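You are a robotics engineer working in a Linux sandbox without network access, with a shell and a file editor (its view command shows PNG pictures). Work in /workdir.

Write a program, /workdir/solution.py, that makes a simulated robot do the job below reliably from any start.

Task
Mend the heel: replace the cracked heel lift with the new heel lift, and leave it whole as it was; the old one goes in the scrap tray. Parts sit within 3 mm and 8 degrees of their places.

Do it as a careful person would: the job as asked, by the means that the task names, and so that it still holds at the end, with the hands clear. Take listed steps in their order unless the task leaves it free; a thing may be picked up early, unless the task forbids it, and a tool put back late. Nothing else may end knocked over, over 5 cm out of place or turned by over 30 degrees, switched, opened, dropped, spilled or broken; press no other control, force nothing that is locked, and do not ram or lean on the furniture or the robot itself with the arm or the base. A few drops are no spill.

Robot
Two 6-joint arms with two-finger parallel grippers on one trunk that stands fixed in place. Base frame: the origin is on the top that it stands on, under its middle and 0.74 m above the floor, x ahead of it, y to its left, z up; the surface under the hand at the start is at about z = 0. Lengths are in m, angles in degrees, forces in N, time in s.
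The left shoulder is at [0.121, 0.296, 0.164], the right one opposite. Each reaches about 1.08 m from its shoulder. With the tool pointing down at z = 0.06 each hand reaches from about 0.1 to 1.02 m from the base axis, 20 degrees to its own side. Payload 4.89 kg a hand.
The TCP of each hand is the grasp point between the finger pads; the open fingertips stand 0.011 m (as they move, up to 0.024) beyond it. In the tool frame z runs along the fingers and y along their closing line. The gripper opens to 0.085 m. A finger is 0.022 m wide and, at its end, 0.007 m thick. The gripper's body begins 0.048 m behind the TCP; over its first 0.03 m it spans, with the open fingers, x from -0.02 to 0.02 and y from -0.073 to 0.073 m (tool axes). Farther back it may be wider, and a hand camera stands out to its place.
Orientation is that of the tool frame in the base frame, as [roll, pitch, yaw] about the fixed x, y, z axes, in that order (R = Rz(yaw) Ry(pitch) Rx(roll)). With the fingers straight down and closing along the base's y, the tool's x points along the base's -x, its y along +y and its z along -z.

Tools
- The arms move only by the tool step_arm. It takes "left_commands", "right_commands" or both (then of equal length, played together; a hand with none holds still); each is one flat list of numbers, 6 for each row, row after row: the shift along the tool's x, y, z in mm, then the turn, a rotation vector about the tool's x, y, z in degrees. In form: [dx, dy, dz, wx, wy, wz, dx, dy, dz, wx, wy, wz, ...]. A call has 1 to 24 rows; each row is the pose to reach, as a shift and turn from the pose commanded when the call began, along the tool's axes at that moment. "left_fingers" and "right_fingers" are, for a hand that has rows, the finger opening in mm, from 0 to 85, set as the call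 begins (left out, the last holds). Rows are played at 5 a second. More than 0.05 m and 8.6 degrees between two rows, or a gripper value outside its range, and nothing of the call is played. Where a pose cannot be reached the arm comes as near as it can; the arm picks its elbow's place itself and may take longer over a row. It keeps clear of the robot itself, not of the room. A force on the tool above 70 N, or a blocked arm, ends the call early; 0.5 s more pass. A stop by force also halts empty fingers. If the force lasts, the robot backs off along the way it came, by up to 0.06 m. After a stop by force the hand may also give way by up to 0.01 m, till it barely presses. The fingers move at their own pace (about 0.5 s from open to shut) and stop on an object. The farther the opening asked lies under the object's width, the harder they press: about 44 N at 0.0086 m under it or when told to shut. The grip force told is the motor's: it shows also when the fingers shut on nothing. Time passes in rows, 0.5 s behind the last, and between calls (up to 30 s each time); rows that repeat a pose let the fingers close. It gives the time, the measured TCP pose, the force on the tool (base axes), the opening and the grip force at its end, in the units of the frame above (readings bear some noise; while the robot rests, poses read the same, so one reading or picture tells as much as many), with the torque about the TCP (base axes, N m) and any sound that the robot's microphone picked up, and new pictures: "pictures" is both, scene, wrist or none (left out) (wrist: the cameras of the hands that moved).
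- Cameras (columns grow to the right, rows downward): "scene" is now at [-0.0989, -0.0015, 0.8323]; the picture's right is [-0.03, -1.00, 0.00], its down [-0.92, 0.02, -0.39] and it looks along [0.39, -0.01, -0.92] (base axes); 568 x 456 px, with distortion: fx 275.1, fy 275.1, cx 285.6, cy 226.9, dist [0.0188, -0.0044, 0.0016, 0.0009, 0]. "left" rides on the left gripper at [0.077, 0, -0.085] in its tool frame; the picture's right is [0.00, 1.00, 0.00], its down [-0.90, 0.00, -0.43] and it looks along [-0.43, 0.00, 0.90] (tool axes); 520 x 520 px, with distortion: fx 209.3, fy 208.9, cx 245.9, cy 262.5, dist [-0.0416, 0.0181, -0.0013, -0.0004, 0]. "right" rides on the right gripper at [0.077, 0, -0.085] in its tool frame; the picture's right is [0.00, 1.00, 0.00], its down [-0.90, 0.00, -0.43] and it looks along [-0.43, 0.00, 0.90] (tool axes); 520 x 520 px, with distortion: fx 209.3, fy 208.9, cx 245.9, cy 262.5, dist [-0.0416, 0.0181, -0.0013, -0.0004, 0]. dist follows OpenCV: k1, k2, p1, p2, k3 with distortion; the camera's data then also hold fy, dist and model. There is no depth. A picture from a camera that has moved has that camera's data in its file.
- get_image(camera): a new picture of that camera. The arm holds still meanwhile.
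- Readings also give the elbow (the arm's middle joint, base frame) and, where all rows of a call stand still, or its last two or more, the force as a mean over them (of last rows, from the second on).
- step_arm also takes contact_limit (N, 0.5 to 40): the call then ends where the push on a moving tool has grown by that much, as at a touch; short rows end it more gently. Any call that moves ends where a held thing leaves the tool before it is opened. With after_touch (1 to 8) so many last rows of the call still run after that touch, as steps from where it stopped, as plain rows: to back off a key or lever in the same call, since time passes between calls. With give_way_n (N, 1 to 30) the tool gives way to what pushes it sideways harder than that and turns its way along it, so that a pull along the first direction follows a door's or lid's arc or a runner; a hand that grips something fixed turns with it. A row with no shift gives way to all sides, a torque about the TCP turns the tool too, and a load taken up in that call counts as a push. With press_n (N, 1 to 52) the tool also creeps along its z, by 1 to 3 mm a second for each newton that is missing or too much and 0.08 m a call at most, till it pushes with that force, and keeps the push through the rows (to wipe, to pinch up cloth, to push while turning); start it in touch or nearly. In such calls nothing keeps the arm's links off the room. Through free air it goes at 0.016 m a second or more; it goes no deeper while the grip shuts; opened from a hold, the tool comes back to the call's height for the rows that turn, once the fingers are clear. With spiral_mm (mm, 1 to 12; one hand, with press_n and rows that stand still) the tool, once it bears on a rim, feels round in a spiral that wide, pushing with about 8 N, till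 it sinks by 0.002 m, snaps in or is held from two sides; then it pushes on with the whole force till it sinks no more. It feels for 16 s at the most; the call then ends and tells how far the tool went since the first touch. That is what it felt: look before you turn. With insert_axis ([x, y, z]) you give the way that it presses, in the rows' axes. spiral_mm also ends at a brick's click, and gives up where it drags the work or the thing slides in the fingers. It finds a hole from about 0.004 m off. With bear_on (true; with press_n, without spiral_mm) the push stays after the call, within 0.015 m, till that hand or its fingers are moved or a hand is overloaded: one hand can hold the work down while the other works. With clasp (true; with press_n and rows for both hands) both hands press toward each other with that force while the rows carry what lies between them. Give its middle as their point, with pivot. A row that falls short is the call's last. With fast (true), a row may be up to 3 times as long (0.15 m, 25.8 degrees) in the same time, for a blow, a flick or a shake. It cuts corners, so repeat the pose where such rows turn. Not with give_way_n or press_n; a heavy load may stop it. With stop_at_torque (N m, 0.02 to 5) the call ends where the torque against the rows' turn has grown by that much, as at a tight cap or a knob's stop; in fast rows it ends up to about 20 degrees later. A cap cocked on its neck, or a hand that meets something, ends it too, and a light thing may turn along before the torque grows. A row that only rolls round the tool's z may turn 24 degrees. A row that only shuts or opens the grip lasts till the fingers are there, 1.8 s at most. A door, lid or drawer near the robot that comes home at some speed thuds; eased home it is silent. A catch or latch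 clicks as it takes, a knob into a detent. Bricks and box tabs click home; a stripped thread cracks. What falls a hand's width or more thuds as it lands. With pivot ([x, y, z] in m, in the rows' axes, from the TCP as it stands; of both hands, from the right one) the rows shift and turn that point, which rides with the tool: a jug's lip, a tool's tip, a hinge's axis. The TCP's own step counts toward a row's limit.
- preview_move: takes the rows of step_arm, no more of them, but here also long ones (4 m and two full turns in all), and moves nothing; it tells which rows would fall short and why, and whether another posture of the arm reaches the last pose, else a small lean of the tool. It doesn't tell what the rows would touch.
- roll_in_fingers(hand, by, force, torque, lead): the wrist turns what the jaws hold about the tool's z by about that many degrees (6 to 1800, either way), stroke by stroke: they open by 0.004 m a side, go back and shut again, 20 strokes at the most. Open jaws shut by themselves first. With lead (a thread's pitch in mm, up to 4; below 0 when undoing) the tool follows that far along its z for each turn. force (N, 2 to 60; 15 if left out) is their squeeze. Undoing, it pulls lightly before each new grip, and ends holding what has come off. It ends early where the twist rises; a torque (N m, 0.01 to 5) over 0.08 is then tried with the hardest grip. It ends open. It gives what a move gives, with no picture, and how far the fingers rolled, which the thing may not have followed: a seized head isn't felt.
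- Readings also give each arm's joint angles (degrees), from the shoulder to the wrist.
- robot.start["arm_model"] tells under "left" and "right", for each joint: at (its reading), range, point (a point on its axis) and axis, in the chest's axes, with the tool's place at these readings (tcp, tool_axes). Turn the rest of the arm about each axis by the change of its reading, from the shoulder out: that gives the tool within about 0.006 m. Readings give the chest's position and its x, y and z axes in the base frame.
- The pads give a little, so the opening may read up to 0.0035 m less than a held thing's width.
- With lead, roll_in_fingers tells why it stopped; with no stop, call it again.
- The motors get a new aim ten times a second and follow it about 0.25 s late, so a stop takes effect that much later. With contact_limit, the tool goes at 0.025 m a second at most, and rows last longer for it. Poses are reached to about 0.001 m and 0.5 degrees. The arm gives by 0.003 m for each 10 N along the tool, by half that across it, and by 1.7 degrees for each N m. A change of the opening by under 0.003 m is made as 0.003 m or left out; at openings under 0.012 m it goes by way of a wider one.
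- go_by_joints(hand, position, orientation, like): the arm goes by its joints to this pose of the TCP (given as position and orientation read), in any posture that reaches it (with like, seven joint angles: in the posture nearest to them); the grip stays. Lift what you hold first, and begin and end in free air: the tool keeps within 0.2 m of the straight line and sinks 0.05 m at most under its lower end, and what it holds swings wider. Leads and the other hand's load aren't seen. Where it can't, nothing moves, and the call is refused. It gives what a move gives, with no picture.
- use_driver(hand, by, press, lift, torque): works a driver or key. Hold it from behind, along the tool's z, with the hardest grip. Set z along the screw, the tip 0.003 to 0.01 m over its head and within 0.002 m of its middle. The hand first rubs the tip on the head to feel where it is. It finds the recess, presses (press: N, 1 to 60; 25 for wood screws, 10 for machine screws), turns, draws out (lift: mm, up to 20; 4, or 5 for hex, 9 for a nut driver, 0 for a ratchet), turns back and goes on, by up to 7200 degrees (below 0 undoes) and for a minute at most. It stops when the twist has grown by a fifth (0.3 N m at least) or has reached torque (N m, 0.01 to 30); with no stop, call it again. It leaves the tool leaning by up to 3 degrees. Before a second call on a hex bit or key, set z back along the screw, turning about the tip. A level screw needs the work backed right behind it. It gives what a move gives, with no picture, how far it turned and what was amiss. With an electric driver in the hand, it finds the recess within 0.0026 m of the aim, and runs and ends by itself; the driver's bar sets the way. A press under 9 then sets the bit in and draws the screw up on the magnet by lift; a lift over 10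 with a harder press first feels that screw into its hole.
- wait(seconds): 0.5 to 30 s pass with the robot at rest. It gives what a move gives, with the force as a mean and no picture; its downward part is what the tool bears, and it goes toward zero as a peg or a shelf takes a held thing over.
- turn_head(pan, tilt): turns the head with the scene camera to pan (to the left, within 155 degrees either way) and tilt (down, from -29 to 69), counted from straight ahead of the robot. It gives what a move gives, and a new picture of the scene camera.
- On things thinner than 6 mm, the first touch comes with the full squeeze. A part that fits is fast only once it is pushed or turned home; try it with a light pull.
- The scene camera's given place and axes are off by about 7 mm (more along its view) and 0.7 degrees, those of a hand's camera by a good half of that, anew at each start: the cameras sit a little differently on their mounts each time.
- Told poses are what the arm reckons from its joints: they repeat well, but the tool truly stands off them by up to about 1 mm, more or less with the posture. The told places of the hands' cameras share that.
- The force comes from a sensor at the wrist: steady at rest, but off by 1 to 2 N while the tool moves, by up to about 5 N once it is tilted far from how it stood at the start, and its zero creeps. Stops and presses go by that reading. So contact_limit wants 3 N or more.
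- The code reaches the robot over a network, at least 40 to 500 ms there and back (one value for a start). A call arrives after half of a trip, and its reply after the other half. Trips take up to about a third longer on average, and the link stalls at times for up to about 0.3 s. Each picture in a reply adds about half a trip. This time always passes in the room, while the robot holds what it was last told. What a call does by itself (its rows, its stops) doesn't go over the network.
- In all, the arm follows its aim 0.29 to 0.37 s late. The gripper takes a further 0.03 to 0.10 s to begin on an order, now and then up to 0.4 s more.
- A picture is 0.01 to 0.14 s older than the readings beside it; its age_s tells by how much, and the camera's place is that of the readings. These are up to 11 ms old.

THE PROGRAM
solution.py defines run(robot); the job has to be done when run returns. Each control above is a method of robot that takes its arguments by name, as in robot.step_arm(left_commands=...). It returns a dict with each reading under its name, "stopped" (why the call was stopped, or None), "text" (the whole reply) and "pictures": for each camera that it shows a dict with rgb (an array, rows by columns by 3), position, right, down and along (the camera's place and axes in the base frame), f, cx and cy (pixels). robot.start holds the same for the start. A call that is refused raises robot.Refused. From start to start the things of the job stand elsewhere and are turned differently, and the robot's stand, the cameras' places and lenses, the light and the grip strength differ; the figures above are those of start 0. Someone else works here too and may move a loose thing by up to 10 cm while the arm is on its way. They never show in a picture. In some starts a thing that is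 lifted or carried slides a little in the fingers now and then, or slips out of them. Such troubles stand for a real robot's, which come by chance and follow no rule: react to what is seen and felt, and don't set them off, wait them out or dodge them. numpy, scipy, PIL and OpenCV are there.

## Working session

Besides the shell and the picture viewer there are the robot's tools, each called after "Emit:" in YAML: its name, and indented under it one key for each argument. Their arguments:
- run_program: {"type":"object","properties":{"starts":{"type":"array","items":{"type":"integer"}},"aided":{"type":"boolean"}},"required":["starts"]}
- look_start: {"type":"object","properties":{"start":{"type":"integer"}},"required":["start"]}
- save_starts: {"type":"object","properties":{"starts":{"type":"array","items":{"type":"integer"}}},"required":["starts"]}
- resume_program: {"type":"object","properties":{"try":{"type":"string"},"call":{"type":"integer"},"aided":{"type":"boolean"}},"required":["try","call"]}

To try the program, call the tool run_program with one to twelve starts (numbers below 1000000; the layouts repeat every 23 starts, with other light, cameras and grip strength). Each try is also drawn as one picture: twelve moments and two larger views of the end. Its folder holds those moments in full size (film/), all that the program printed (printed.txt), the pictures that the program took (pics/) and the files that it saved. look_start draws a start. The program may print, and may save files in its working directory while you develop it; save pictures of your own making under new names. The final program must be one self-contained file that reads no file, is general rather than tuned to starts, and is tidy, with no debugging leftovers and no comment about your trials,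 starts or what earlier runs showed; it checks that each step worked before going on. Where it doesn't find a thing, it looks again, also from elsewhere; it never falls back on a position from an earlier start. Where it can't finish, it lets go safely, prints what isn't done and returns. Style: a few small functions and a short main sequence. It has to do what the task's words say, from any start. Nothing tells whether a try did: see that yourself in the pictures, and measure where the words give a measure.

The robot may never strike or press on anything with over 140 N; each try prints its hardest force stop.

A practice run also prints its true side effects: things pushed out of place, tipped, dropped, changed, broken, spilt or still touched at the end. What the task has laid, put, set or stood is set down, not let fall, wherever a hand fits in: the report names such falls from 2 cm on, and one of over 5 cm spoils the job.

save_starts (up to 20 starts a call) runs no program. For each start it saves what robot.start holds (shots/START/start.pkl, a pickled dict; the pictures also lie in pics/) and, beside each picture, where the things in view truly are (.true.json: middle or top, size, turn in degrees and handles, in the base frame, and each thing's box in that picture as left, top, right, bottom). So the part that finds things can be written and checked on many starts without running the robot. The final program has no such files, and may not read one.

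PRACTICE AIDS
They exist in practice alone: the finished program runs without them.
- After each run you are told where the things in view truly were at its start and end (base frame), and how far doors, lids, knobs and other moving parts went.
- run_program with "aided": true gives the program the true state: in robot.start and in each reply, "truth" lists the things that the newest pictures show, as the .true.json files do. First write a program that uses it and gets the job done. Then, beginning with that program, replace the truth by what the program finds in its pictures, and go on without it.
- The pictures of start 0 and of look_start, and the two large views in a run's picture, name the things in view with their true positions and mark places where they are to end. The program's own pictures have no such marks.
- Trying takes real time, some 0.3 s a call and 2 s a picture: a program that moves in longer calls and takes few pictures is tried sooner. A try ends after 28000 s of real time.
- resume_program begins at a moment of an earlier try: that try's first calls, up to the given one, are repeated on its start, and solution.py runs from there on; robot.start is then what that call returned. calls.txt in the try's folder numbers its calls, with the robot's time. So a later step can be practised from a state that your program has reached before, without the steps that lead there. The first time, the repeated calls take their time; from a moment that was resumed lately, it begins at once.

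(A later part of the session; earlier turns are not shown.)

```bash
cd /workdir; cat > show.py <<'E'
import json,pickle,sys,glob
import numpy as np
for s in range(23):
    d={}
    for c in ['scene','left','right']:
        for t in json.load(open(f'shots/{s}/pics/000_{c}.true.json'))['things']:
            d.setdefault(t['name'],t); d[t['name']].setdefault('cams',[]).append(c[0])
    st=pickle.load(open(f'shots/{s}/start.pkl','rb'))
    f=lambda n:(d[n].get('centre',d[n].get('top'))[:2],d[n]['yaw']) if n in d else None
    print(s, 'L',st['left_position'],'R',st['right_position'],st.get('head pan, tilt'),st['chest position'],st['arm_model']['left']['point'][0],st['arm_model']['right']['point'][0])
    print('    heel',f('cracked heel lift'),[ (k[:3],d[k]['centre'][2]) for k in d if 'heel' in k and 'centre' in d[k]],'new',f('new heel lift'),'tray',f('heel scrap'),'leaf',f('leaflet'))
    print('    ',[(c,p['rgb'].shape[:2],p['f'],p['model']) for c,p in st['pictures'].items()], st['pictures']['scene']['position'])
E
python3 show.py
python3 -c "
from PIL import Image
W=Image.new('RGB',(568*3,456*4))
for s in range(11):
    W.paste(Image.open(f'shots/{s+12}/pics/000_scene.png').resize((568,456)),((s%3)*568,(s//3)*456))
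W.save('m0.png')
"
```

```text
0 L [0.4292, 0.4521, 0.45] R [0.3874, 0.0278, 0.4448] [-1.4, 67.1] [-0.0, -0.0001, 0.1641] [0.06, 0.42, 0.0] [0.06, -0.42, 0.0]
    heel ([0.23, 0.21], -90.0) [('new', 0.005), ('med', 0.15), ('nar', 0.16), ('rub', 0.17), ('cra', 0.14)] new ([0.112, -0.116], -7.0) tray ([0.357, -0.089], 87.0) leaf ([0.446, 0.301], -111.0)
     [('scene', (456, 568), 275.1, 'radial'), ('right', (520, 520), 209.3, 'radial'), ('left', (520, 520), 209.3, 'radial')] [-0.0989 -0.0015  0.8323]
1 L [0.2573, 0.2913, 0.3688] R [0.3864, 0.0403, 0.3237] [15.7, 59.3] [0.0, 0.0, 0.1641] [0.06, 0.42, 0.0] [0.06, -0.42, 0.0]
    heel ([0.18, 0.21], -90.0) [('new', 0.005), ('med', 0.15), ('nar', 0.16), ('rub', 0.17), ('cra', 0.14)] new ([0.184, -0.018], 118.0) tray ([0.244, -0.146], 91.0) leaf ([0.506, 0.204], -97.0)
     [('scene', (456, 568), 242.7, 'radial'), ('right', (520, 520), 209.3, 'radial'), ('left', (520, 520), 209.3, 'radial')] [-0.091   0.0194  0.8413]
2 L [0.5203, 0.59, 0.3998] R [0.3874, 0.0319, 0.3605] [2.2, 67.6] [0.0001, 0.0001, 0.1641] [0.06, 0.42, 0.0] [0.06, -0.42, 0.0]
    heel ([0.23, 0.21], -90.0) [('new', 0.005), ('med', 0.15), ('nar', 0.16), ('rub', 0.17), ('cra', 0.14)] new ([0.25, -0.068], 70.0) tray ([0.225, -0.212], 55.0) leaf ([0.442, 0.263], -104.0)
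     [('scene', (456, 568), 265.3, 'radial'), ('right', (520, 520), 209.3, 'radial'), ('left', (520, 520), 209.3, 'radial')] [-0.0996  0.0023  0.8317]
3 L [0.5917, 0.3329, 0.3445] R [0.5082, -0.2377, 0.4292] [-27.6, 60.8] [0.0001, 0.0001, 0.1639] [0.06, 0.42, 0.0] [0.06, -0.42, 0.0]
    heel ([0.23, 0.11], -90.0) [('new', 0.005), ('med', 0.15), ('nar', 0.16), ('rub', 0.17), ('cra', 0.14)] new ([0.177, -0.336], -5.0) tray ([0.331, -0.078], -70.0) leaf ([0.557, 0.107], -84.0)
     [('scene', (456, 568), 244.6, 'radial'), ('right', (520, 520), 209.3, 'radial'), ('left', (520, 520), 209.3, 'radial')] [-0.0983 -0.0323  0.8394]
4 L [0.4668, 0.428, 0.3702] R [0.4746, 0.0055, 0.4225] [-7.5, 68.3] [-0.0001, 0.0001, 0.1639] [0.06, 0.42, 0.0] [0.06, -0.42, 0.0]
    heel ([0.23, 0.21], -90.0) [('new', 0.005), ('med', 0.15), ('nar', 0.16), ('rub', 0.17), ('cra', 0.14)] new ([0.191, -0.023], -105.0) tray ([0.206, -0.188], -95.0) leaf ([0.574, 0.31], -86.0)
     [('scene', (456, 568), 218.0, 'radial'), ('right', (520, 520), 209.3, 'radial'), ('left', (520, 520), 209.3, 'radial')] [-0.101  -0.0077  0.831 ]
5 L [0.5157, 0.4194, 0.4074] R [0.3884, -0.0025, 0.4434] None [0.0002, -0.0, 0.164] [0.06, 0.42, 0.0] [0.06, -0.42, 0.0]
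    heel ([0.28, 0.21], -90.0) [('new', 0.005), ('med', 0.15), ('nar', 0.16), ('rub', 0.17), ('cra', 0.14)] new ([0.154, -0.035], -69.0) tray ([0.339, -0.164], -57.0) leaf ([0.49, 0.204], -111.0)
     [('scene', (456, 568), 605.5, 'radial'), ('right', (520, 520), 209.3, 'radial'), ('left', (520, 520), 209.3, 'radial')] [-3.9640e-01  2.0000e-04  1.5344e+00]
6 L [0.2382, 0.3066, 0.3519] R [0.388, 0.0131, 0.3768] [-5.1, 69.8] [-0.0001, -0.0001, 0.1643] [0.06, 0.42, 0.0] [0.06, -0.42, 0.0]
    heel ([0.18, 0.21], -90.0) [('new', 0.005), ('med', 0.15), ('nar', 0.16), ('rub', 0.17), ('cra', 0.14)] new ([0.112, 0.002], 82.0) tray ([0.24, -0.198], -101.0) leaf ([0.518, 0.299], -92.0)
     [('scene', (456, 568), 240.6, 'radial'), ('right', (520, 520), 209.3, 'radial'), ('left', (520, 520), 209.3, 'radial')] [-0.1029 -0.005   0.8295]
7 L [0.4339, 0.3561, 0.4006] R [0.4589, -0.122, 0.406] [-9.5, 66.2] [-0.0001, -0.0001, 0.1641] [0.06, 0.42, 0.0] [0.06, -0.42, 0.0]
    heel ([0.23, 0.16], -90.0) [('new', 0.005), ('med', 0.15), ('nar', 0.16), ('rub', 0.17), ('cra', 0.14)] new ([0.161, -0.228], -162.0) tray ([0.268, -0.1], -75.0) leaf ([0.554, 0.126], -105.0)
     [('scene', (456, 568), 255.0, 'radial'), ('right', (520, 520), 209.3, 'radial'), ('left', (520, 520), 209.3, 'radial')] [-0.0975 -0.0105  0.8313]
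8 L [0.4947, 0.3748, 0.4087] R [0.4736, -0.03, 0.4378] None [0.0, -0.0001, 0.164] [0.06, 0.42, 0.0] [0.06, -0.42, 0.0]
    heel ([0.28, 0.16], -90.0) [('new', 0.005), ('med', 0.15), ('nar', 0.16), ('rub', 0.17), ('cra', 0.14)] new ([0.137, -0.049], -130.0) tray ([0.333, -0.097], -87.0) leaf ([0.593, 0.07], -105.0)
     [('scene', (456, 568), 507.9, 'radial'), ('right', (520, 520), 209.3, 'radial'), ('left', (520, 520), 209.3, 'radial')] [-0.3127 -0.252   0.882 ]
9 L [0.4957, 0.4227, 0.3602] R [0.5592, -0.0467, 0.3676] [-12.0, 68.1] [-0.0001, 0.0001, 0.164] [0.06, 0.42, 0.0] [0.06, -0.42, 0.0]
    heel ([0.28, 0.16], -90.0) [('new', 0.005), ('med', 0.15), ('nar', 0.16), ('rub', 0.17), ('cra', 0.14)] new ([0.112, -0.073], 145.0) tray ([0.293, -0.16], 116.0) leaf ([0.55, 0.243], -69.0)
     [('scene', (456, 568), 224.8, 'radial'), ('right', (520, 520), 209.3, 'radial'), ('left', (520, 520), 209.3, 'radial')] [-0.1015 -0.0123  0.8312]
10 L [0.4042, 0.3889, 0.4144] R [0.4686, -0.0733, 0.4207] [-4.5, 66.7] [-0.0002, -0.0001, 0.164] [0.06, 0.42, 0.0] [0.06, -0.42, 0.0]
    heel ([0.23, 0.16], -90.0) [('new', 0.005), ('med', 0.15), ('nar', 0.16), ('rub', 0.17), ('cra', 0.14)] new ([0.166, -0.029], 39.0) tray ([0.323, -0.214], -166.0) leaf ([0.554, 0.278], -82.0)
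     [('scene', (456, 568), 226.5, 'radial'), ('right', (520, 520), 209.3, 'radial'), ('left', (520, 520), 209.3, 'radial')] [-0.0983 -0.0049  0.8328]
11 L [0.4707, 0.0627, 0.4525] R [0.4356, -0.3539, 0.438] [-5.1, 68.8] [-0.0, -0.0001, 0.1641] [0.06, 0.42, 0.0] [0.06, -0.42, 0.0]
    heel ([0.23, 0.01], -90.0) [('new', 0.005), ('med', 0.15), ('nar', 0.16), ('rub', 0.17), ('cra', 0.14)] new ([0.335, -0.097], -15.0) tray ([0.258, -0.25], -168.0) leaf ([0.506, -0.043], -88.0)
     [('scene', (456, 568), 294.6, 'radial'), ('right', (520, 520), 209.3, 'radial'), ('left', (520, 520), 209.3, 'radial')] [-0.1014 -0.0052  0.8305]
12 L [0.4726, 0.3028, 0.4493] R [0.4734, -0.0353, 0.4119] [-12.4, 69.1] [-0.0, -0.0002, 0.1639] [0.06, 0.42, 0.0] [0.06, -0.42, 0.0]
    heel ([0.28, 0.16], -90.0) [('new', 0.005), ('med', 0.15), ('nar', 0.16), ('rub', 0.17), ('cra', 0.14)] new ([0.121, -0.027], -120.0) tray ([0.118, -0.26], -10.0) leaf ([0.539, 0.156], -97.0)
     [('scene', (456, 568), 246.2, 'radial'), ('right', (520, 520), 209.3, 'radial'), ('left', (520, 520), 209.3, 'radial')] [-0.1029 -0.0126  0.8302]
13 L [0.5244, 0.3588, 0.3704] R [0.5557, -0.0793, 0.3491] [2.8, 67.2] [-0.0001, 0.0001, 0.1641] [0.06, 0.42, 0.0] [0.06, -0.42, 0.0]
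    heel ([0.28, 0.16], -90.0) [('new', 0.005), ('med', 0.15), ('nar', 0.16), ('rub', 0.17), ('cra', 0.14)] new ([0.217, -0.196], -77.0) tray ([0.167, 0.043], 127.0) leaf ([0.544, 0.173], -83.0)
     [('scene', (456, 568), 230.2, 'radial'), ('right', (520, 520), 209.3, 'radial'), ('left', (520, 520), 209.3, 'radial')] [-0.0991  0.003   0.8321]
14 L [0.4235, 0.5845, 0.4272] R [0.3848, 0.0543, 0.3867] [1.9, 60.1] [0.0001, 0.0001, 0.1641] [0.06, 0.42, 0.0] [0.06, -0.42, 0.0]
    heel ([0.23, 0.21], -90.0) [('new', 0.005), ('med', 0.15), ('nar', 0.16), ('rub', 0.17), ('cra', 0.14)] new ([0.131, 0.164], -131.0) tray ([0.245, -0.063], -88.0) leaf ([0.484, 0.161], -101.0)
     [('scene', (456, 568), 229.8, 'radial'), ('right', (520, 520), 209.3, 'radial'), ('left', (520, 520), 209.3, 'radial')] [-0.0895  0.0023  0.8404]
15 L [0.4568, 0.3248, 0.3976] R [0.4727, -0.0422, 0.4244] [-9.6, 66.0] [-0.0, 0.0001, 0.164] [0.06, 0.42, 0.0] [0.06, -0.42, 0.0]
    heel ([0.28, 0.16], -90.0) [('new', 0.005), ('med', 0.15), ('nar', 0.16), ('rub', 0.17), ('cra', 0.14)] new ([0.155, -0.063], -91.0) tray ([0.317, -0.123], 144.0) leaf ([0.588, 0.085], -100.0)
     [('scene', (456, 568), 238.3, 'radial'), ('right', (520, 520), 209.3, 'radial'), ('left', (520, 520), 209.3, 'radial')] [-0.0982 -0.0105  0.8335]
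16 L [0.4489, 0.4196, 0.415] R [0.386, 0.0421, 0.4393] None [-0.0001, -0.0001, 0.164] [0.06, 0.42, 0.0] [0.06, -0.42, 0.0]
    heel ([0.23, 0.21], -90.0) [('new', 0.005), ('med', 0.15), ('nar', 0.16), ('rub', 0.17), ('cra', 0.14)] new ([0.367, 0.102], 106.0) tray ([0.318, -0.165], -112.0) leaf ([0.576, 0.162], -98.0)
     [('scene', (456, 568), 510.2, 'radial'), ('right', (520, 520), 209.3, 'radial'), ('left', (520, 520), 209.3, 'radial')] [-0.0703 -0.2424  1.1209]
17 L [0.4785, 0.4446, 0.4057] R [0.3882, -0.0001, 0.3817] [2.9, 62.9] [-0.0, -0.0002, 0.1639] [0.06, 0.42, 0.0] [0.06, -0.42, 0.0]
    heel ([0.28, 0.21], -90.0) [('new', 0.005), ('med', 0.15), ('nar', 0.16), ('rub', 0.17), ('cra', 0.14)] new ([0.227, -0.112], 31.0) tray ([0.454, -0.152], -112.0) leaf ([0.491, 0.233], -77.0)
     [('scene', (456, 568), 264.4, 'radial'), ('right', (520, 520), 209.3, 'radial'), ('left', (520, 520), 209.3, 'radial')] [-0.0931  0.0034  0.837 ]
18 L [0.4682, 0.5717, 0.3753] R [0.5579, -0.0618, 0.3859] [3.7, 68.0] [-0.0002, -0.0, 0.1638] [0.06, 0.42, 0.0] [0.06, -0.42, 0.0]
    heel ([0.23, 0.21], -90.0) [('new', 0.005), ('med', 0.15), ('nar', 0.16), ('rub', 0.17), ('cra', 0.14)] new ([0.121, -0.151], 41.0) tray ([0.343, -0.132], -62.0) leaf ([0.57, 0.094], -93.0)
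     [('scene', (456, 568), 278.8, 'radial'), ('right', (520, 520), 209.3, 'radial'), ('left', (520, 520), 209.3, 'radial')] [-0.1002  0.0038  0.8313]
19 L [0.3933, 0.5027, 0.4028] R [0.4744, -0.0115, 0.4088] [2.7, 67.0] [0.0001, -0.0, 0.1643] [0.06, 0.42, 0.0] [0.06, -0.42, 0.0]
    heel ([0.23, 0.21], -90.0) [('new', 0.005), ('med', 0.15), ('nar', 0.16), ('rub', 0.17), ('cra', 0.14)] new ([0.158, -0.106], 150.0) tray ([0.332, -0.128], -67.0) leaf ([0.461, 0.213], -78.0)
     [('scene', (456, 568), 276.5, 'radial'), ('right', (520, 520), 209.3, 'radial'), ('left', (520, 520), 209.3, 'radial')] [-0.0987  0.0029  0.8324]
20 L [0.5188, 0.2133, 0.3506] R [0.5094, -0.2354, 0.4054] [-9.7, 63.6] [-0.0001, 0.0002, 0.1639] [0.06, 0.42, 0.0] [0.06, -0.42, 0.0]
    heel ([0.28, 0.11], -90.0) [('new', 0.005), ('med', 0.15), ('nar', 0.16), ('rub', 0.17), ('cra', 0.14)] new ([0.148, -0.182], -104.0) tray ([0.348, -0.174], -85.0) leaf ([0.58, 0.041], -79.0)
     [('scene', (456, 568), 266.0, 'radial'), ('right', (520, 520), 209.3, 'radial'), ('left', (520, 520), 209.3, 'radial')] [-0.0948 -0.0111  0.8363]
21 L [0.4615, 0.319, 0.3793] R [0.4687, -0.0738, 0.437] [-0.8, 58.0] [-0.0002, -0.0, 0.1641] [0.06, 0.42, 0.0] [0.06, -0.42, 0.0]
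    heel ([0.28, 0.16], -90.0) [('new', 0.005), ('med', 0.15), ('nar', 0.16), ('rub', 0.17), ('cra', 0.14)] new ([0.34, -0.18], -66.0) tray ([0.501, -0.114], -52.0) leaf ([0.541, 0.213], -100.0)
     [('scene', (456, 568), 238.4, 'radial'), ('right', (520, 520), 209.3, 'radial'), ('left', (520, 520), 209.3, 'radial')] [-0.0868 -0.001   0.843 ]
22 L [0.589, 0.2819, 0.3746] R [0.5826, -0.2367, 0.3468] [-5.5, 64.3] [0.0001, 0.0001, 0.164] [0.06, 0.42, 0.0] [0.06, -0.42, 0.0]
    heel ([0.33, 0.11], -90.0) [('new', 0.005), ('med', 0.15), ('nar', 0.16), ('rub', 0.17), ('cra', 0.14)] new ([0.176, -0.021], 12.0) tray ([0.416, -0.187], -93.0) leaf ([0.546, 0.238], -107.0)
     [('scene', (456, 568), 237.3, 'radial'), ('right', (520, 520), 209.3, 'radial'), ('left', (520, 520), 209.3, 'radial')] [-0.094  -0.0064  0.8327]
```

View /workdir/m0.png

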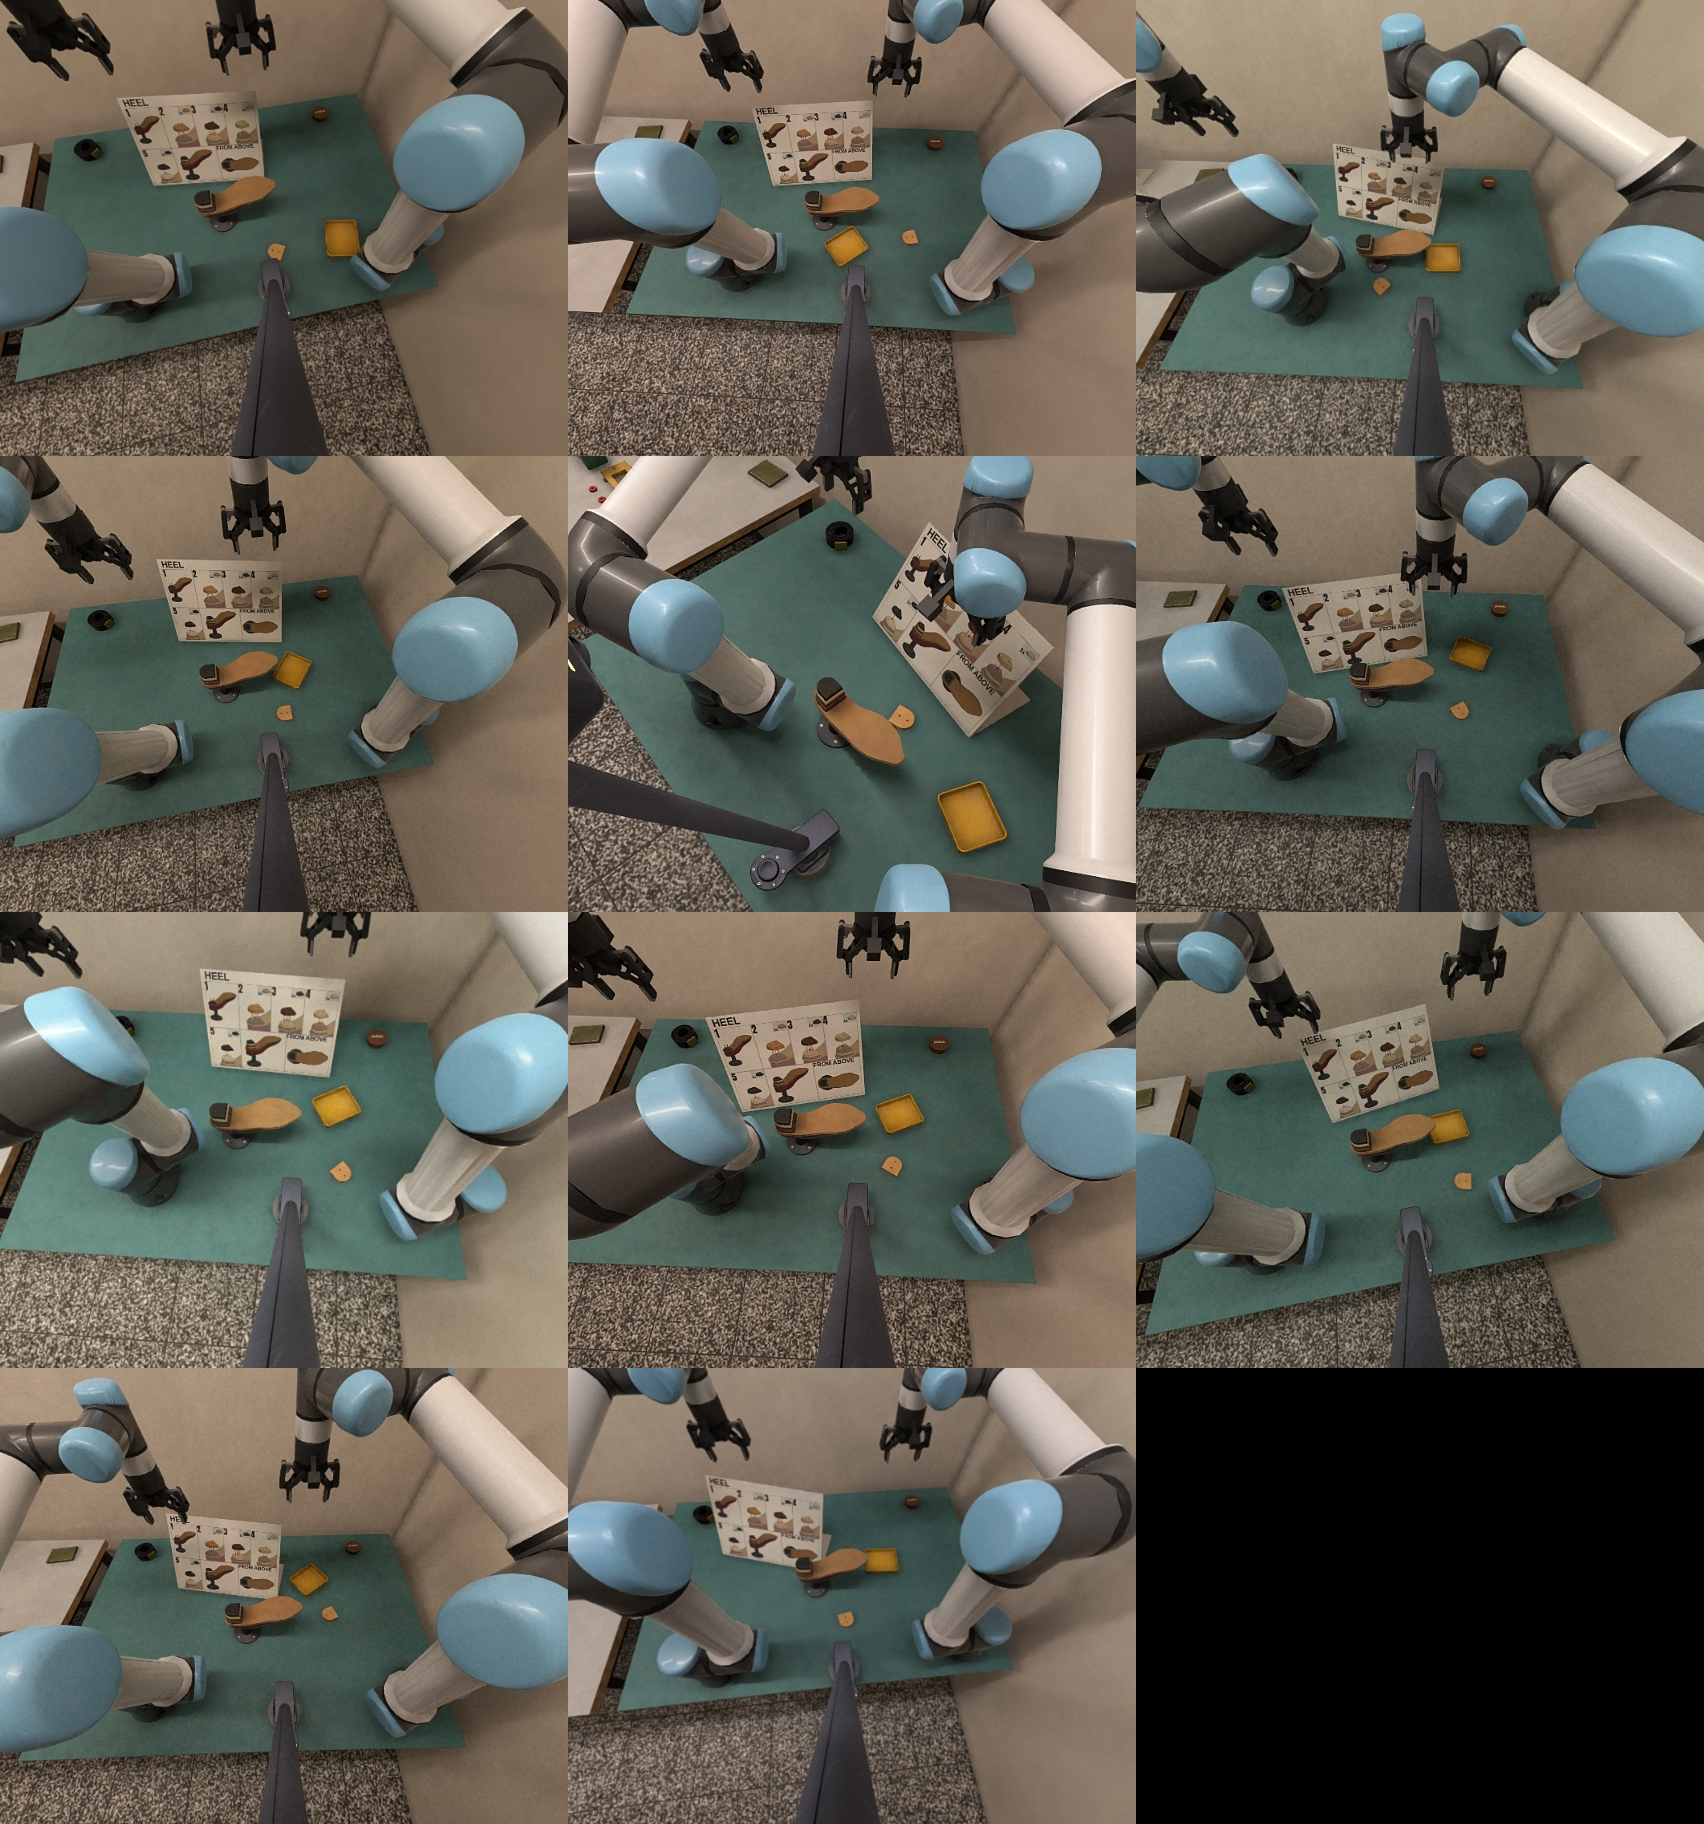

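```bash
cd /workdir; cat > lib0.py <<'E'
import numpy as np, pickle
from scipy.spatial.transform import Rotation as Rot
def down(yaw=0.0, lean=0.0):
    return Rot.from_euler('z',yaw,degrees=True)*Rot.from_matrix(np.diag([-1.,1,-1]))*Rot.from_euler('y',lean,degrees=True)
LOG=[]
class Arm:
    def __init__(s,robot,side):
        s.r=robot;s.side=side;s.last=robot.start;s.sync()
    def pose(s):
        return np.array(s.last[s.side+'_position']),Rot.from_euler('xyz',s.last[s.side+'_orientation'],degrees=True)
    def sync(s): s.p,s.R=s.pose()
    def get(s,k): return s.last[s.side+'_'+k]
    def move(s,p=None,R=None,fingers=None,step=0.04,hold=0,**kw):
        p=s.p if p is None else np.array(p,float); R=s.R if R is None else R
        while True:
            d=s.R.inv().apply(p-s.p); w=(s.R.inv()*R).as_rotvec(degrees=True)
            n=max(1,int(np.ceil(max(np.linalg.norm(d)/step,np.linalg.norm(w)/8))))
            m=min(n,24-hold)
            rows=[np.r_[d*1000,w]*(i+1)/n for i in range(m)]
            if m==n: rows+=[rows[-1]]*hold
            a={s.side+'_commands':[float(x) for x in np.ravel(rows)]}
            if fingers is not None: a[s.side+'_fingers']=fingers
            s.last=s.r.step_arm(**a,**kw)
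            s.p=s.p+s.R.apply(d*m/n); s.R=s.R*Rot.from_rotvec(w*m/n,degrees=True)
            q,Q=s.pose()
            print(s.side,'t',s.last['t'],'cmd',s.p.round(4),'err',((q-s.p)*1000).round(1),(Q*s.R.inv()).as_rotvec(degrees=True).round(2),'F',s.get('force'),s.get('torque'),'open',s.get('opening'),s.get('grasp_force'),s.last['stopped'],[l for l in s.last['text'].split('\n') if not l.startswith(('left_','right_','t:','chest','head'))])
            if s.last['stopped'] or 'press_n' in kw: s.sync(); return s.last
            if m==n: return s.last
    def pic(s,tag,cam=None):
        r=s.r.get_image(camera=cam or s.side)
        p=r['pictures'][cam or s.side]
        LOG.append(dict(tag=tag,pic=p,pose=s.pose(),truth=r.get('truth'),opening=s.get('opening')))
        pickle.dump(LOG,open('log.pkl','wb'))
        return r
def truth(r,name):
    T=r['truth']
    if isinstance(T,dict): T=T.get('things',T)
    for t in T:
        if t['name']==name: return t
E
cat lib0.py > solution.py; cat >> solution.py <<'E'
def run(robot):
    print(robot.start['truth'])
    print([x for x in dir(robot) if not x.startswith('_')])
    A=Arm(robot,'right')
    h=np.array(truth(robot.start,'rubber heel tip')['centre'])
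    n=np.array(truth(robot.start,'new heel lift')['centre'])
    A.move([h[0],h[1],0.35],down(0)); r=A.pic('a'); print(r['text'], r.keys())
    A.move(h+[0,0,0.08],down(0)); A.pic('b')
    A.move(h+[0,0,0.03],down(0)); A.pic('c')
    A.move(h+[0,0,0.03],down(90)); A.pic('d')
    A.move(h+[0,0,0.01],down(90)); A.pic('e')
    A.move(h+[0,0,0.05],down(90))
    A.move(h+[0,-0.05,0.03],down(90,-30)); A.pic('f')
    A.move(h+[0,0,0.12],down(90))
    A.move([0.42,0.31,0.27],down(0,-35)); A.pic('leaf')
    A.move([0.45,0.39,0.2],down(0,-45)); A.pic('leaf')
    A.move([0.45,0.23,0.2],down(0,-45)); A.pic('leaf')
    A.move([0.35,0.23,0.3],down(0,0))
    A.move([n[0],n[1]-0.05,0.3],down(90,0)); A.pic('new')
    A.pic('scene','scene')
E
```

```text
(no output)
```

Emit:
run_program:
  starts: [4]
  aided: true

```text
start 4: the program ran to its end; ended at 28 s after 24 calls; force stops 0; side effects: none; picture: runs/003_start4/film.png
truly, at the start (base frame, m): new heel lift middle [0.191, -0.023, 0.005], turned -105.0 degrees; medium heel lift middle [0.23, 0.21, 0.15], turned -90.0 degrees; narrow heel lift middle [0.23, 0.21, 0.16], turned -90.0 degrees; rubber heel tip middle [0.23, 0.21, 0.17], turned -90.0 degrees; cracked heel lift middle [0.23, 0.21, 0.14], turned -90.0 degrees; heel scrap top [0.206, -0.188, 0.004], turned -95.0 degrees; leaflet middle [0.574, 0.31, 0.133], turned -86.0 degrees
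truly, at the end (base frame, m): new heel lift middle [0.191, -0.023, 0.005], turned -105.0 degrees; medium heel lift middle [0.23, 0.21, 0.15], turned -90.0 degrees; narrow heel lift middle [0.23, 0.21, 0.16], turned -90.0 degrees; rubber heel tip middle [0.23, 0.21, 0.17], turned -90.0 degrees; cracked heel lift middle [0.23, 0.21, 0.14], turned -90.0 degrees; heel scrap top [0.206, -0.188, 0.004], turned -95.0 degrees; leaflet middle [0.574, 0.31, 0.133], turned -86.0 degrees; scrap tray middle [0.206, -0.188, 0.013], turned -95.0 degrees
 0.02, 0.01] open 0.0852 0.0 None ["right joints allow a turn about the tool's z of: [110.0, -230.0]"]
right t 9.2 cmd [0.23 0.21 0.2 ] err [-0.1 -0.1 -0.1] [0.  0.2 0. ] F [0.2, -0.2, -0.1] [0.02, 0.02, 0.0] open 0.0852 0.1 None ["right joints allow a turn about the tool's z of: [200.0, -140.0]"]
right t 10.4 cmd [0.23 0.21 0.18] err [ 0.   0.2 -0.1] [ 0.   0.2 -0.2] F [0.2, 0.0, 0.2] [0.0, 0.01, 0.0] open 0.0852 0.0 None ["right joints allow a turn about the tool's z of: [0.0, -120.0]"]
right t 11.9 cmd [0.23 0.21 0.22] err [-0.1  0.   0.1] [ 0.   0.1 -0.2] F [0.0, 0.2, -0.3] [-0.02, 0.0, -0.02] open 0.0852 0.1 None ["right joints allow a turn about the tool's z of: [200.0, -140.0]"]
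right t 13.6 cmd [0.23 0.16 0.2 ] err [-0.4  0.  -0.2] [-0.2  0.   0. ] F [-0.3, 0.7, 0.2] [-0.04, 0.02, -0.05] open 0.0852 0.1 None ["right joints allow a turn about the tool's z of: [200.0, -140.0]"]
right t 15.5 cmd [0.23 0.21 0.29] err [-0.7  0.   0.5] [-0.1 -0.2 -0.1] F [0.5, 0.1, 0.0] [0.0, 0.06, 0.0] open 0.0852 0.1 None ["right joints allow a turn about the tool's z of: [200.0, -140.0]"]
right t 18.6 cmd [0.42 0.31 0.27] err [ 0.   0.3 -0.2] [-0.25  0.3   0.03] F [-1.1, 0.4, -0.5] [-0.06, -0.2, -0.03] open 0.0852 0.1 None ["right joints allow a turn about the tool's z of: [110.0, -230.0]"]
right t 20.3 cmd [0.45 0.39 0.2 ] err [ 0.3 -0.5 -0.4] [-0.14  0.1  -0.34] F [-1.2, 0.0, -0.5] [-0.02, -0.18, 0.01] open 0.0852 0.1 None ["right joints allow a turn about the tool's z of: [110.0, -230.0]"]
right t 22.1 cmd [0.45 0.23 0.2 ] err [-0.2 -0.3  0.4] [ 0.21 -0.1   0.01] F [-1.2, 0.3, -0.4] [-0.06, -0.16, -0.03] open 0.0852 0.0 None ["right joints allow a turn about the tool's z of: [120.0, -220.0]"]
right t 24.4 cmd [0.35 0.23 0.3 ] err [-0.2 -0.2  0.4] [ 0.2 -0.2  0.1] F [0.2, 0.0, -0.4] [0.01, 0.02, 0.0] open 0.0852 0.1 None ["right joints allow a turn about the tool's z of: [120.0, -230.0]"]
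right t 27.4 cmd [ 0.191 -0.073  0.3  ] err [23.1 41.6 -2.1] [  0.23   0.28 -12.3 ] F [-0.1, 0.4, 0.1] [-0.05, -0.01, 0.0] open 0.0852 0.2 stopped in row 12 (right hand): the arm was blocked (forearm on something outside); the commanded pose is now the measured one ["right joints allow a turn about the tool's z of: [200.0, -140.0]", 'the right forearm leant on something, up to 81 N', 'hardest press of base, trunk or arm so far: 36 N', 'stops so far: 1', 'stopped in row 12 (right hand): the arm was blocked (forearm on something outside); the commanded pose is now the measured one']
```

```bash
cd /workdir; ls -R runs/003_start4; cut -c1-900 runs/003_start4/printed.txt | head -50; cat runs/003_start4/calls.txt | cut -c1-200
```

```text
runs/003_start4:
calls.txt
film
film.png
log.pkl
pics
printed.txt
solution.py

runs/003_start4/film:
00_0s.png
01_6s.png
02_6s.png
03_12s.png
04_12s.png
05_19s.png
06_19s.png
07_24s.png
08_24s.png
09_28s.png
10_28s.png
11_28s.png

runs/003_start4/pics:
000_left.json
000_left.png
000_right.json
000_right.png
000_scene.json
000_scene.png
002_right.json
002_right.png
004_right.json
004_right.png
007_right.json
007_right.png
009_right.json
009_right.png
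011_right.json
011_right.png
015_right.json
015_right.png
019_right.json
019_right.png
021_right.json
021_right.png
023_right.json
023_right.png
027_right.json
027_right.png
028_scene.json
028_scene.png
[{'name': 'new heel lift', 'centre': [0.191, -0.023, 0.005], 'size': [0.055, 0.055, 0.01], 'yaw': -105.0, 'tilt': 0, 'foot_top_z': [0.0, 0.01]}, {'name': 'medium heel lift', 'centre': [0.23, 0.21, 0.15], 'size': [0.052, 0.052, 0.01], 'yaw': -90.0, 'tilt': 0, 'foot_top_z': [0.145, 0.155]}, {'name': 'narrow heel lift', 'centre': [0.23, 0.21, 0.16], 'size': [0.049, 0.049, 0.01], 'yaw': -90.0, 'tilt': 0, 'foot_top_z': [0.155, 0.165]}, {'name': 'rubber heel tip', 'centre': [0.23, 0.21, 0.17], 'size': [0.046, 0.046, 0.01], 'yaw': -90.0, 'tilt': 0, 'foot_top_z': [0.165, 0.175]}, {'name': 'cracked heel lift', 'centre': [0.23, 0.21, 0.14], 'size': [0.055, 0.055, 0.01], 'yaw': -90.0, 'tilt': 0, 'foot_top_z': [0.135, 0.145]}, {'name': 'heel scrap', 'top': [0.206, -0.188, 0.004], 'size': [0.124, 0.104], 'yaw': -95.0}, {'name': 'leaflet', 'centre': [0.574, 0.31, 0.133], 'size': [0.42, 0.193, 0.265], 
['Refused', 'start']
right t 2.7 cmd [0.23 0.21 0.35] err [-0.4  0.2  0.1] [-0.1  0.  -0. ] F [0.3, -0.1, 0.4] [0.02, 0.03, 0.0] open 0.0852 0.1 None ["right joints allow a turn about the tool's z of: [110.0, -230.0]"]
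taken dict_keys(['stopped', 'text', 'taken', 'truth', 'pictures'])
right t 4.3 cmd [0.23 0.21 0.25] err [ 0.2  0.  -0.1] [-0.1  0.  -0. ] F [-0.2, -0.3, 0.4] [0.04, -0.04, 0.0] open 0.0852 0.1 None ["right joints allow a turn about the tool's z of: [110.0, -230.0]"]
right t 5.8 cmd [0.23 0.21 0.2 ] err [ 0.  -0.1 -0.1] [-0.1  0.  -0. ] F [0.2, 0.4, 0.4] [-0.05, 0.02, 0.01] open 0.0852 0.0 None ["right joints allow a turn about the tool's z of: [110.0, -230.0]"]
right t 9.2 cmd [0.23 0.21 0.2 ] err [-0.1 -0.1 -0.1] [0.  0.2 0. ] F [0.2, -0.2, -0.1] [0.02, 0.02, 0.0] open 0.0852 0.1 None ["right joints allow a turn about the tool's z of: [200.0, -140.0]"]
right t 10.4 cmd [0.23 0.21 0.18] err [ 0.   0.2 -0.1] [ 0.   0.2 -0.2] F [0.2, 0.0, 0.2] [0.0, 0.01, 0.0] open 0.0852 0.0 None ["right joints allow a turn about the tool's z of: [0.0, -120.0]"]
right t 11.9 cmd [0.23 0.21 0.22] err [-0.1  0.   0.1] [ 0.   0.1 -0.2] F [0.0, 0.2, -0.3] [-0.02, 0.0, -0.02] open 0.0852 0.1 None ["right joints allow a turn about the tool's z of: [200.0, -140.0]"]
right t 13.6 cmd [0.23 0.16 0.2 ] err [-0.4  0.  -0.2] [-0.2  0.   0. ] F [-0.3, 0.7, 0.2] [-0.04, 0.02, -0.05] open 0.0852 0.1 None ["right joints allow a turn about the tool's z of: [200.0, -140.0]"]
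right t 15.5 cmd [0.23 0.21 0.29] err [-0.7  0.   0.5] [-0.1 -0.2 -0.1] F [0.5, 0.1, 0.0] [0.0, 0.06, 0.0] open 0.0852 0.1 None ["right joints allow a turn about the tool's z of: [200.0, -140.0]"]
right t 18.6 cmd [0.42 0.31 0.27] err [ 0.   0.3 -0.2] [-0.25  0.3   0.03] F [-1.1, 0.4, -0.5] [-0.06, -0.2, -0.03] open 0.0852 0.1 None ["right joints allow a turn about the tool's z of: [110.0, -230.0]"]
right t 20.3 cmd [0.45 0.39 0.2 ] err [ 0.3 -0.5 -0.4] [-0.14  0.1  -0.34] F [-1.2, 0.0, -0.5] [-0.02, -0.18, 0.01] open 0.0852 0.1 None ["right joints allow a turn about the tool's z of: [110.0, -230.0]"]
right t 22.1 cmd [0.45 0.23 0.2 ] err [-0.2 -0.3  0.4] [ 0.21 -0.1   0.01] F [-1.2, 0.3, -0.4] [-0.06, -0.16, -0.03] open 0.0852 0.0 None ["right joints allow a turn about the tool's z of: [120.0, -220.0]"]
right t 24.4 cmd [0.35 0.23 0.3 ] err [-0.2 -0.2  0.4] [ 0.2 -0.2  0.1] F [0.2, 0.0, -0.4] [0.01, 0.02, 0.0] open 0.0852 0.1 None ["right joints allow a turn about the tool's z of: [120.0, -230.0]"]
right t 27.4 cmd [ 0.191 -0.073  0.3  ] err [23.1 41.6 -2.1] [  0.23   0.28 -12.3 ] F [-0.1, 0.4, 0.1] [-0.05, -0.01, 0.0] open 0.0852 0.2 stopped in row 12 (right hand): the arm was blocked (forearm on something outside); the commanded pose is now the measured one ["right joints allow a turn about the tool's z of: [200.0, -140.0]", 'the right forearm leant on something, up to 81 N', 'hardest press of base, trunk or arm so far: 36 N', 'stops so far: 1', 'stopped in row 12 (right hand): the arm was blocked (forearm on something outside); the commanded pose is now the measured one']
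1 2.7 s step_arm
2 2.8 s get_image
3 4.3 s step_arm
4 4.5 s get_image
5 5.8 s step_arm
6 6.0 s get_image
7 9.2 s step_arm
8 9.4 s get_image
9 10.4 s step_arm
10 10.6 s get_image
11 11.9 s step_arm
12 13.6 s step_arm
13 13.8 s get_image
14 15.5 s step_arm
15 18.6 s step_arm
16 18.8 s get_image
17 20.3 s step_arm
18 20.5 s get_image
19 22.1 s step_arm
20 22.3 s get_image
21 24.4 s step_arm
22 27.4 s step_arm
23 27.6 s get_image
24 27.9 s get_image
```

View /workdir/runs/003_start4/film.png

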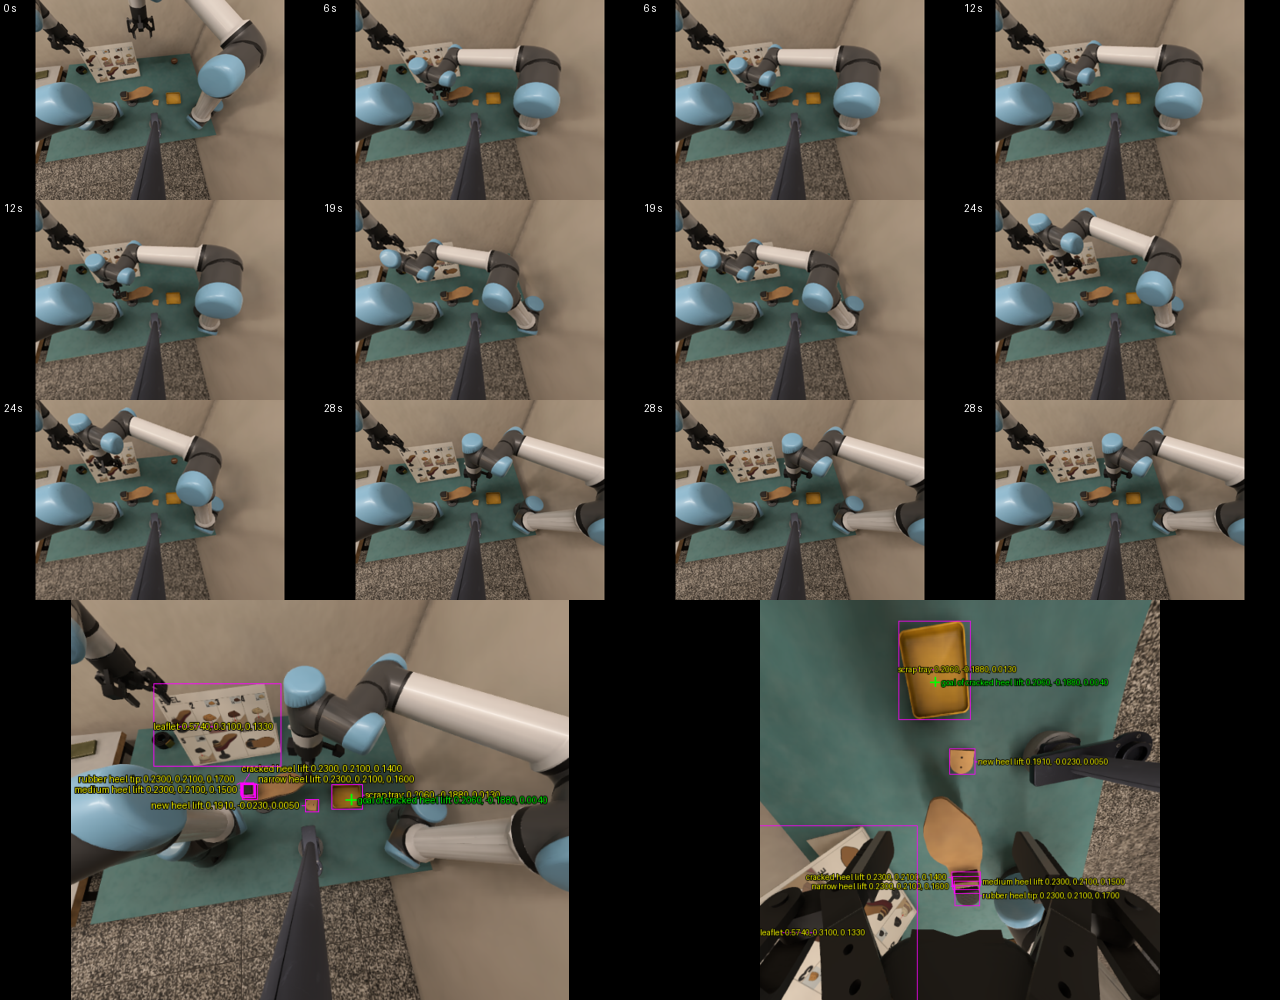

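```bash
cd /workdir; cat > mont.py <<'E'
import sys
from PIL import Image, ImageDraw
def mont(files,out,cols=3,size=None,crop=None):
    ims=[Image.open(f).convert('RGB') if isinstance(f,str) else Image.fromarray(f) for f in files]
    if crop: ims=[i.crop(crop) for i in ims]
    if size: ims=[i.resize(size,Image.BICUBIC) for i in ims]
    w=max(i.size[0] for i in ims);h=max(i.size[1] for i in ims)
    W=Image.new('RGB',(w*min(cols,len(ims)),h*((len(ims)+cols-1)//cols)))
    for k,i in enumerate(ims):
        if isinstance(files[k],str): ImageDraw.Draw(i).text((2,2),'/'.join(files[k].split('/')[-3::2]),fill=(255,255,0))
        W.paste(i,((k%cols)*w,(k//cols)*h))
    W.save(out)
if __name__=='__main__': mont(sys.argv[3:],sys.argv[1],int(sys.argv[2]))
E
cd runs/003_start4/pics; python3 /workdir/mont.py /workdir/m0.png 3 002_right.png 004_right.png 007_right.png 009_right.png 011_right.png 015_right.png 019_right.png 021_right.png 023_right.png
```

```text
(no output)
```

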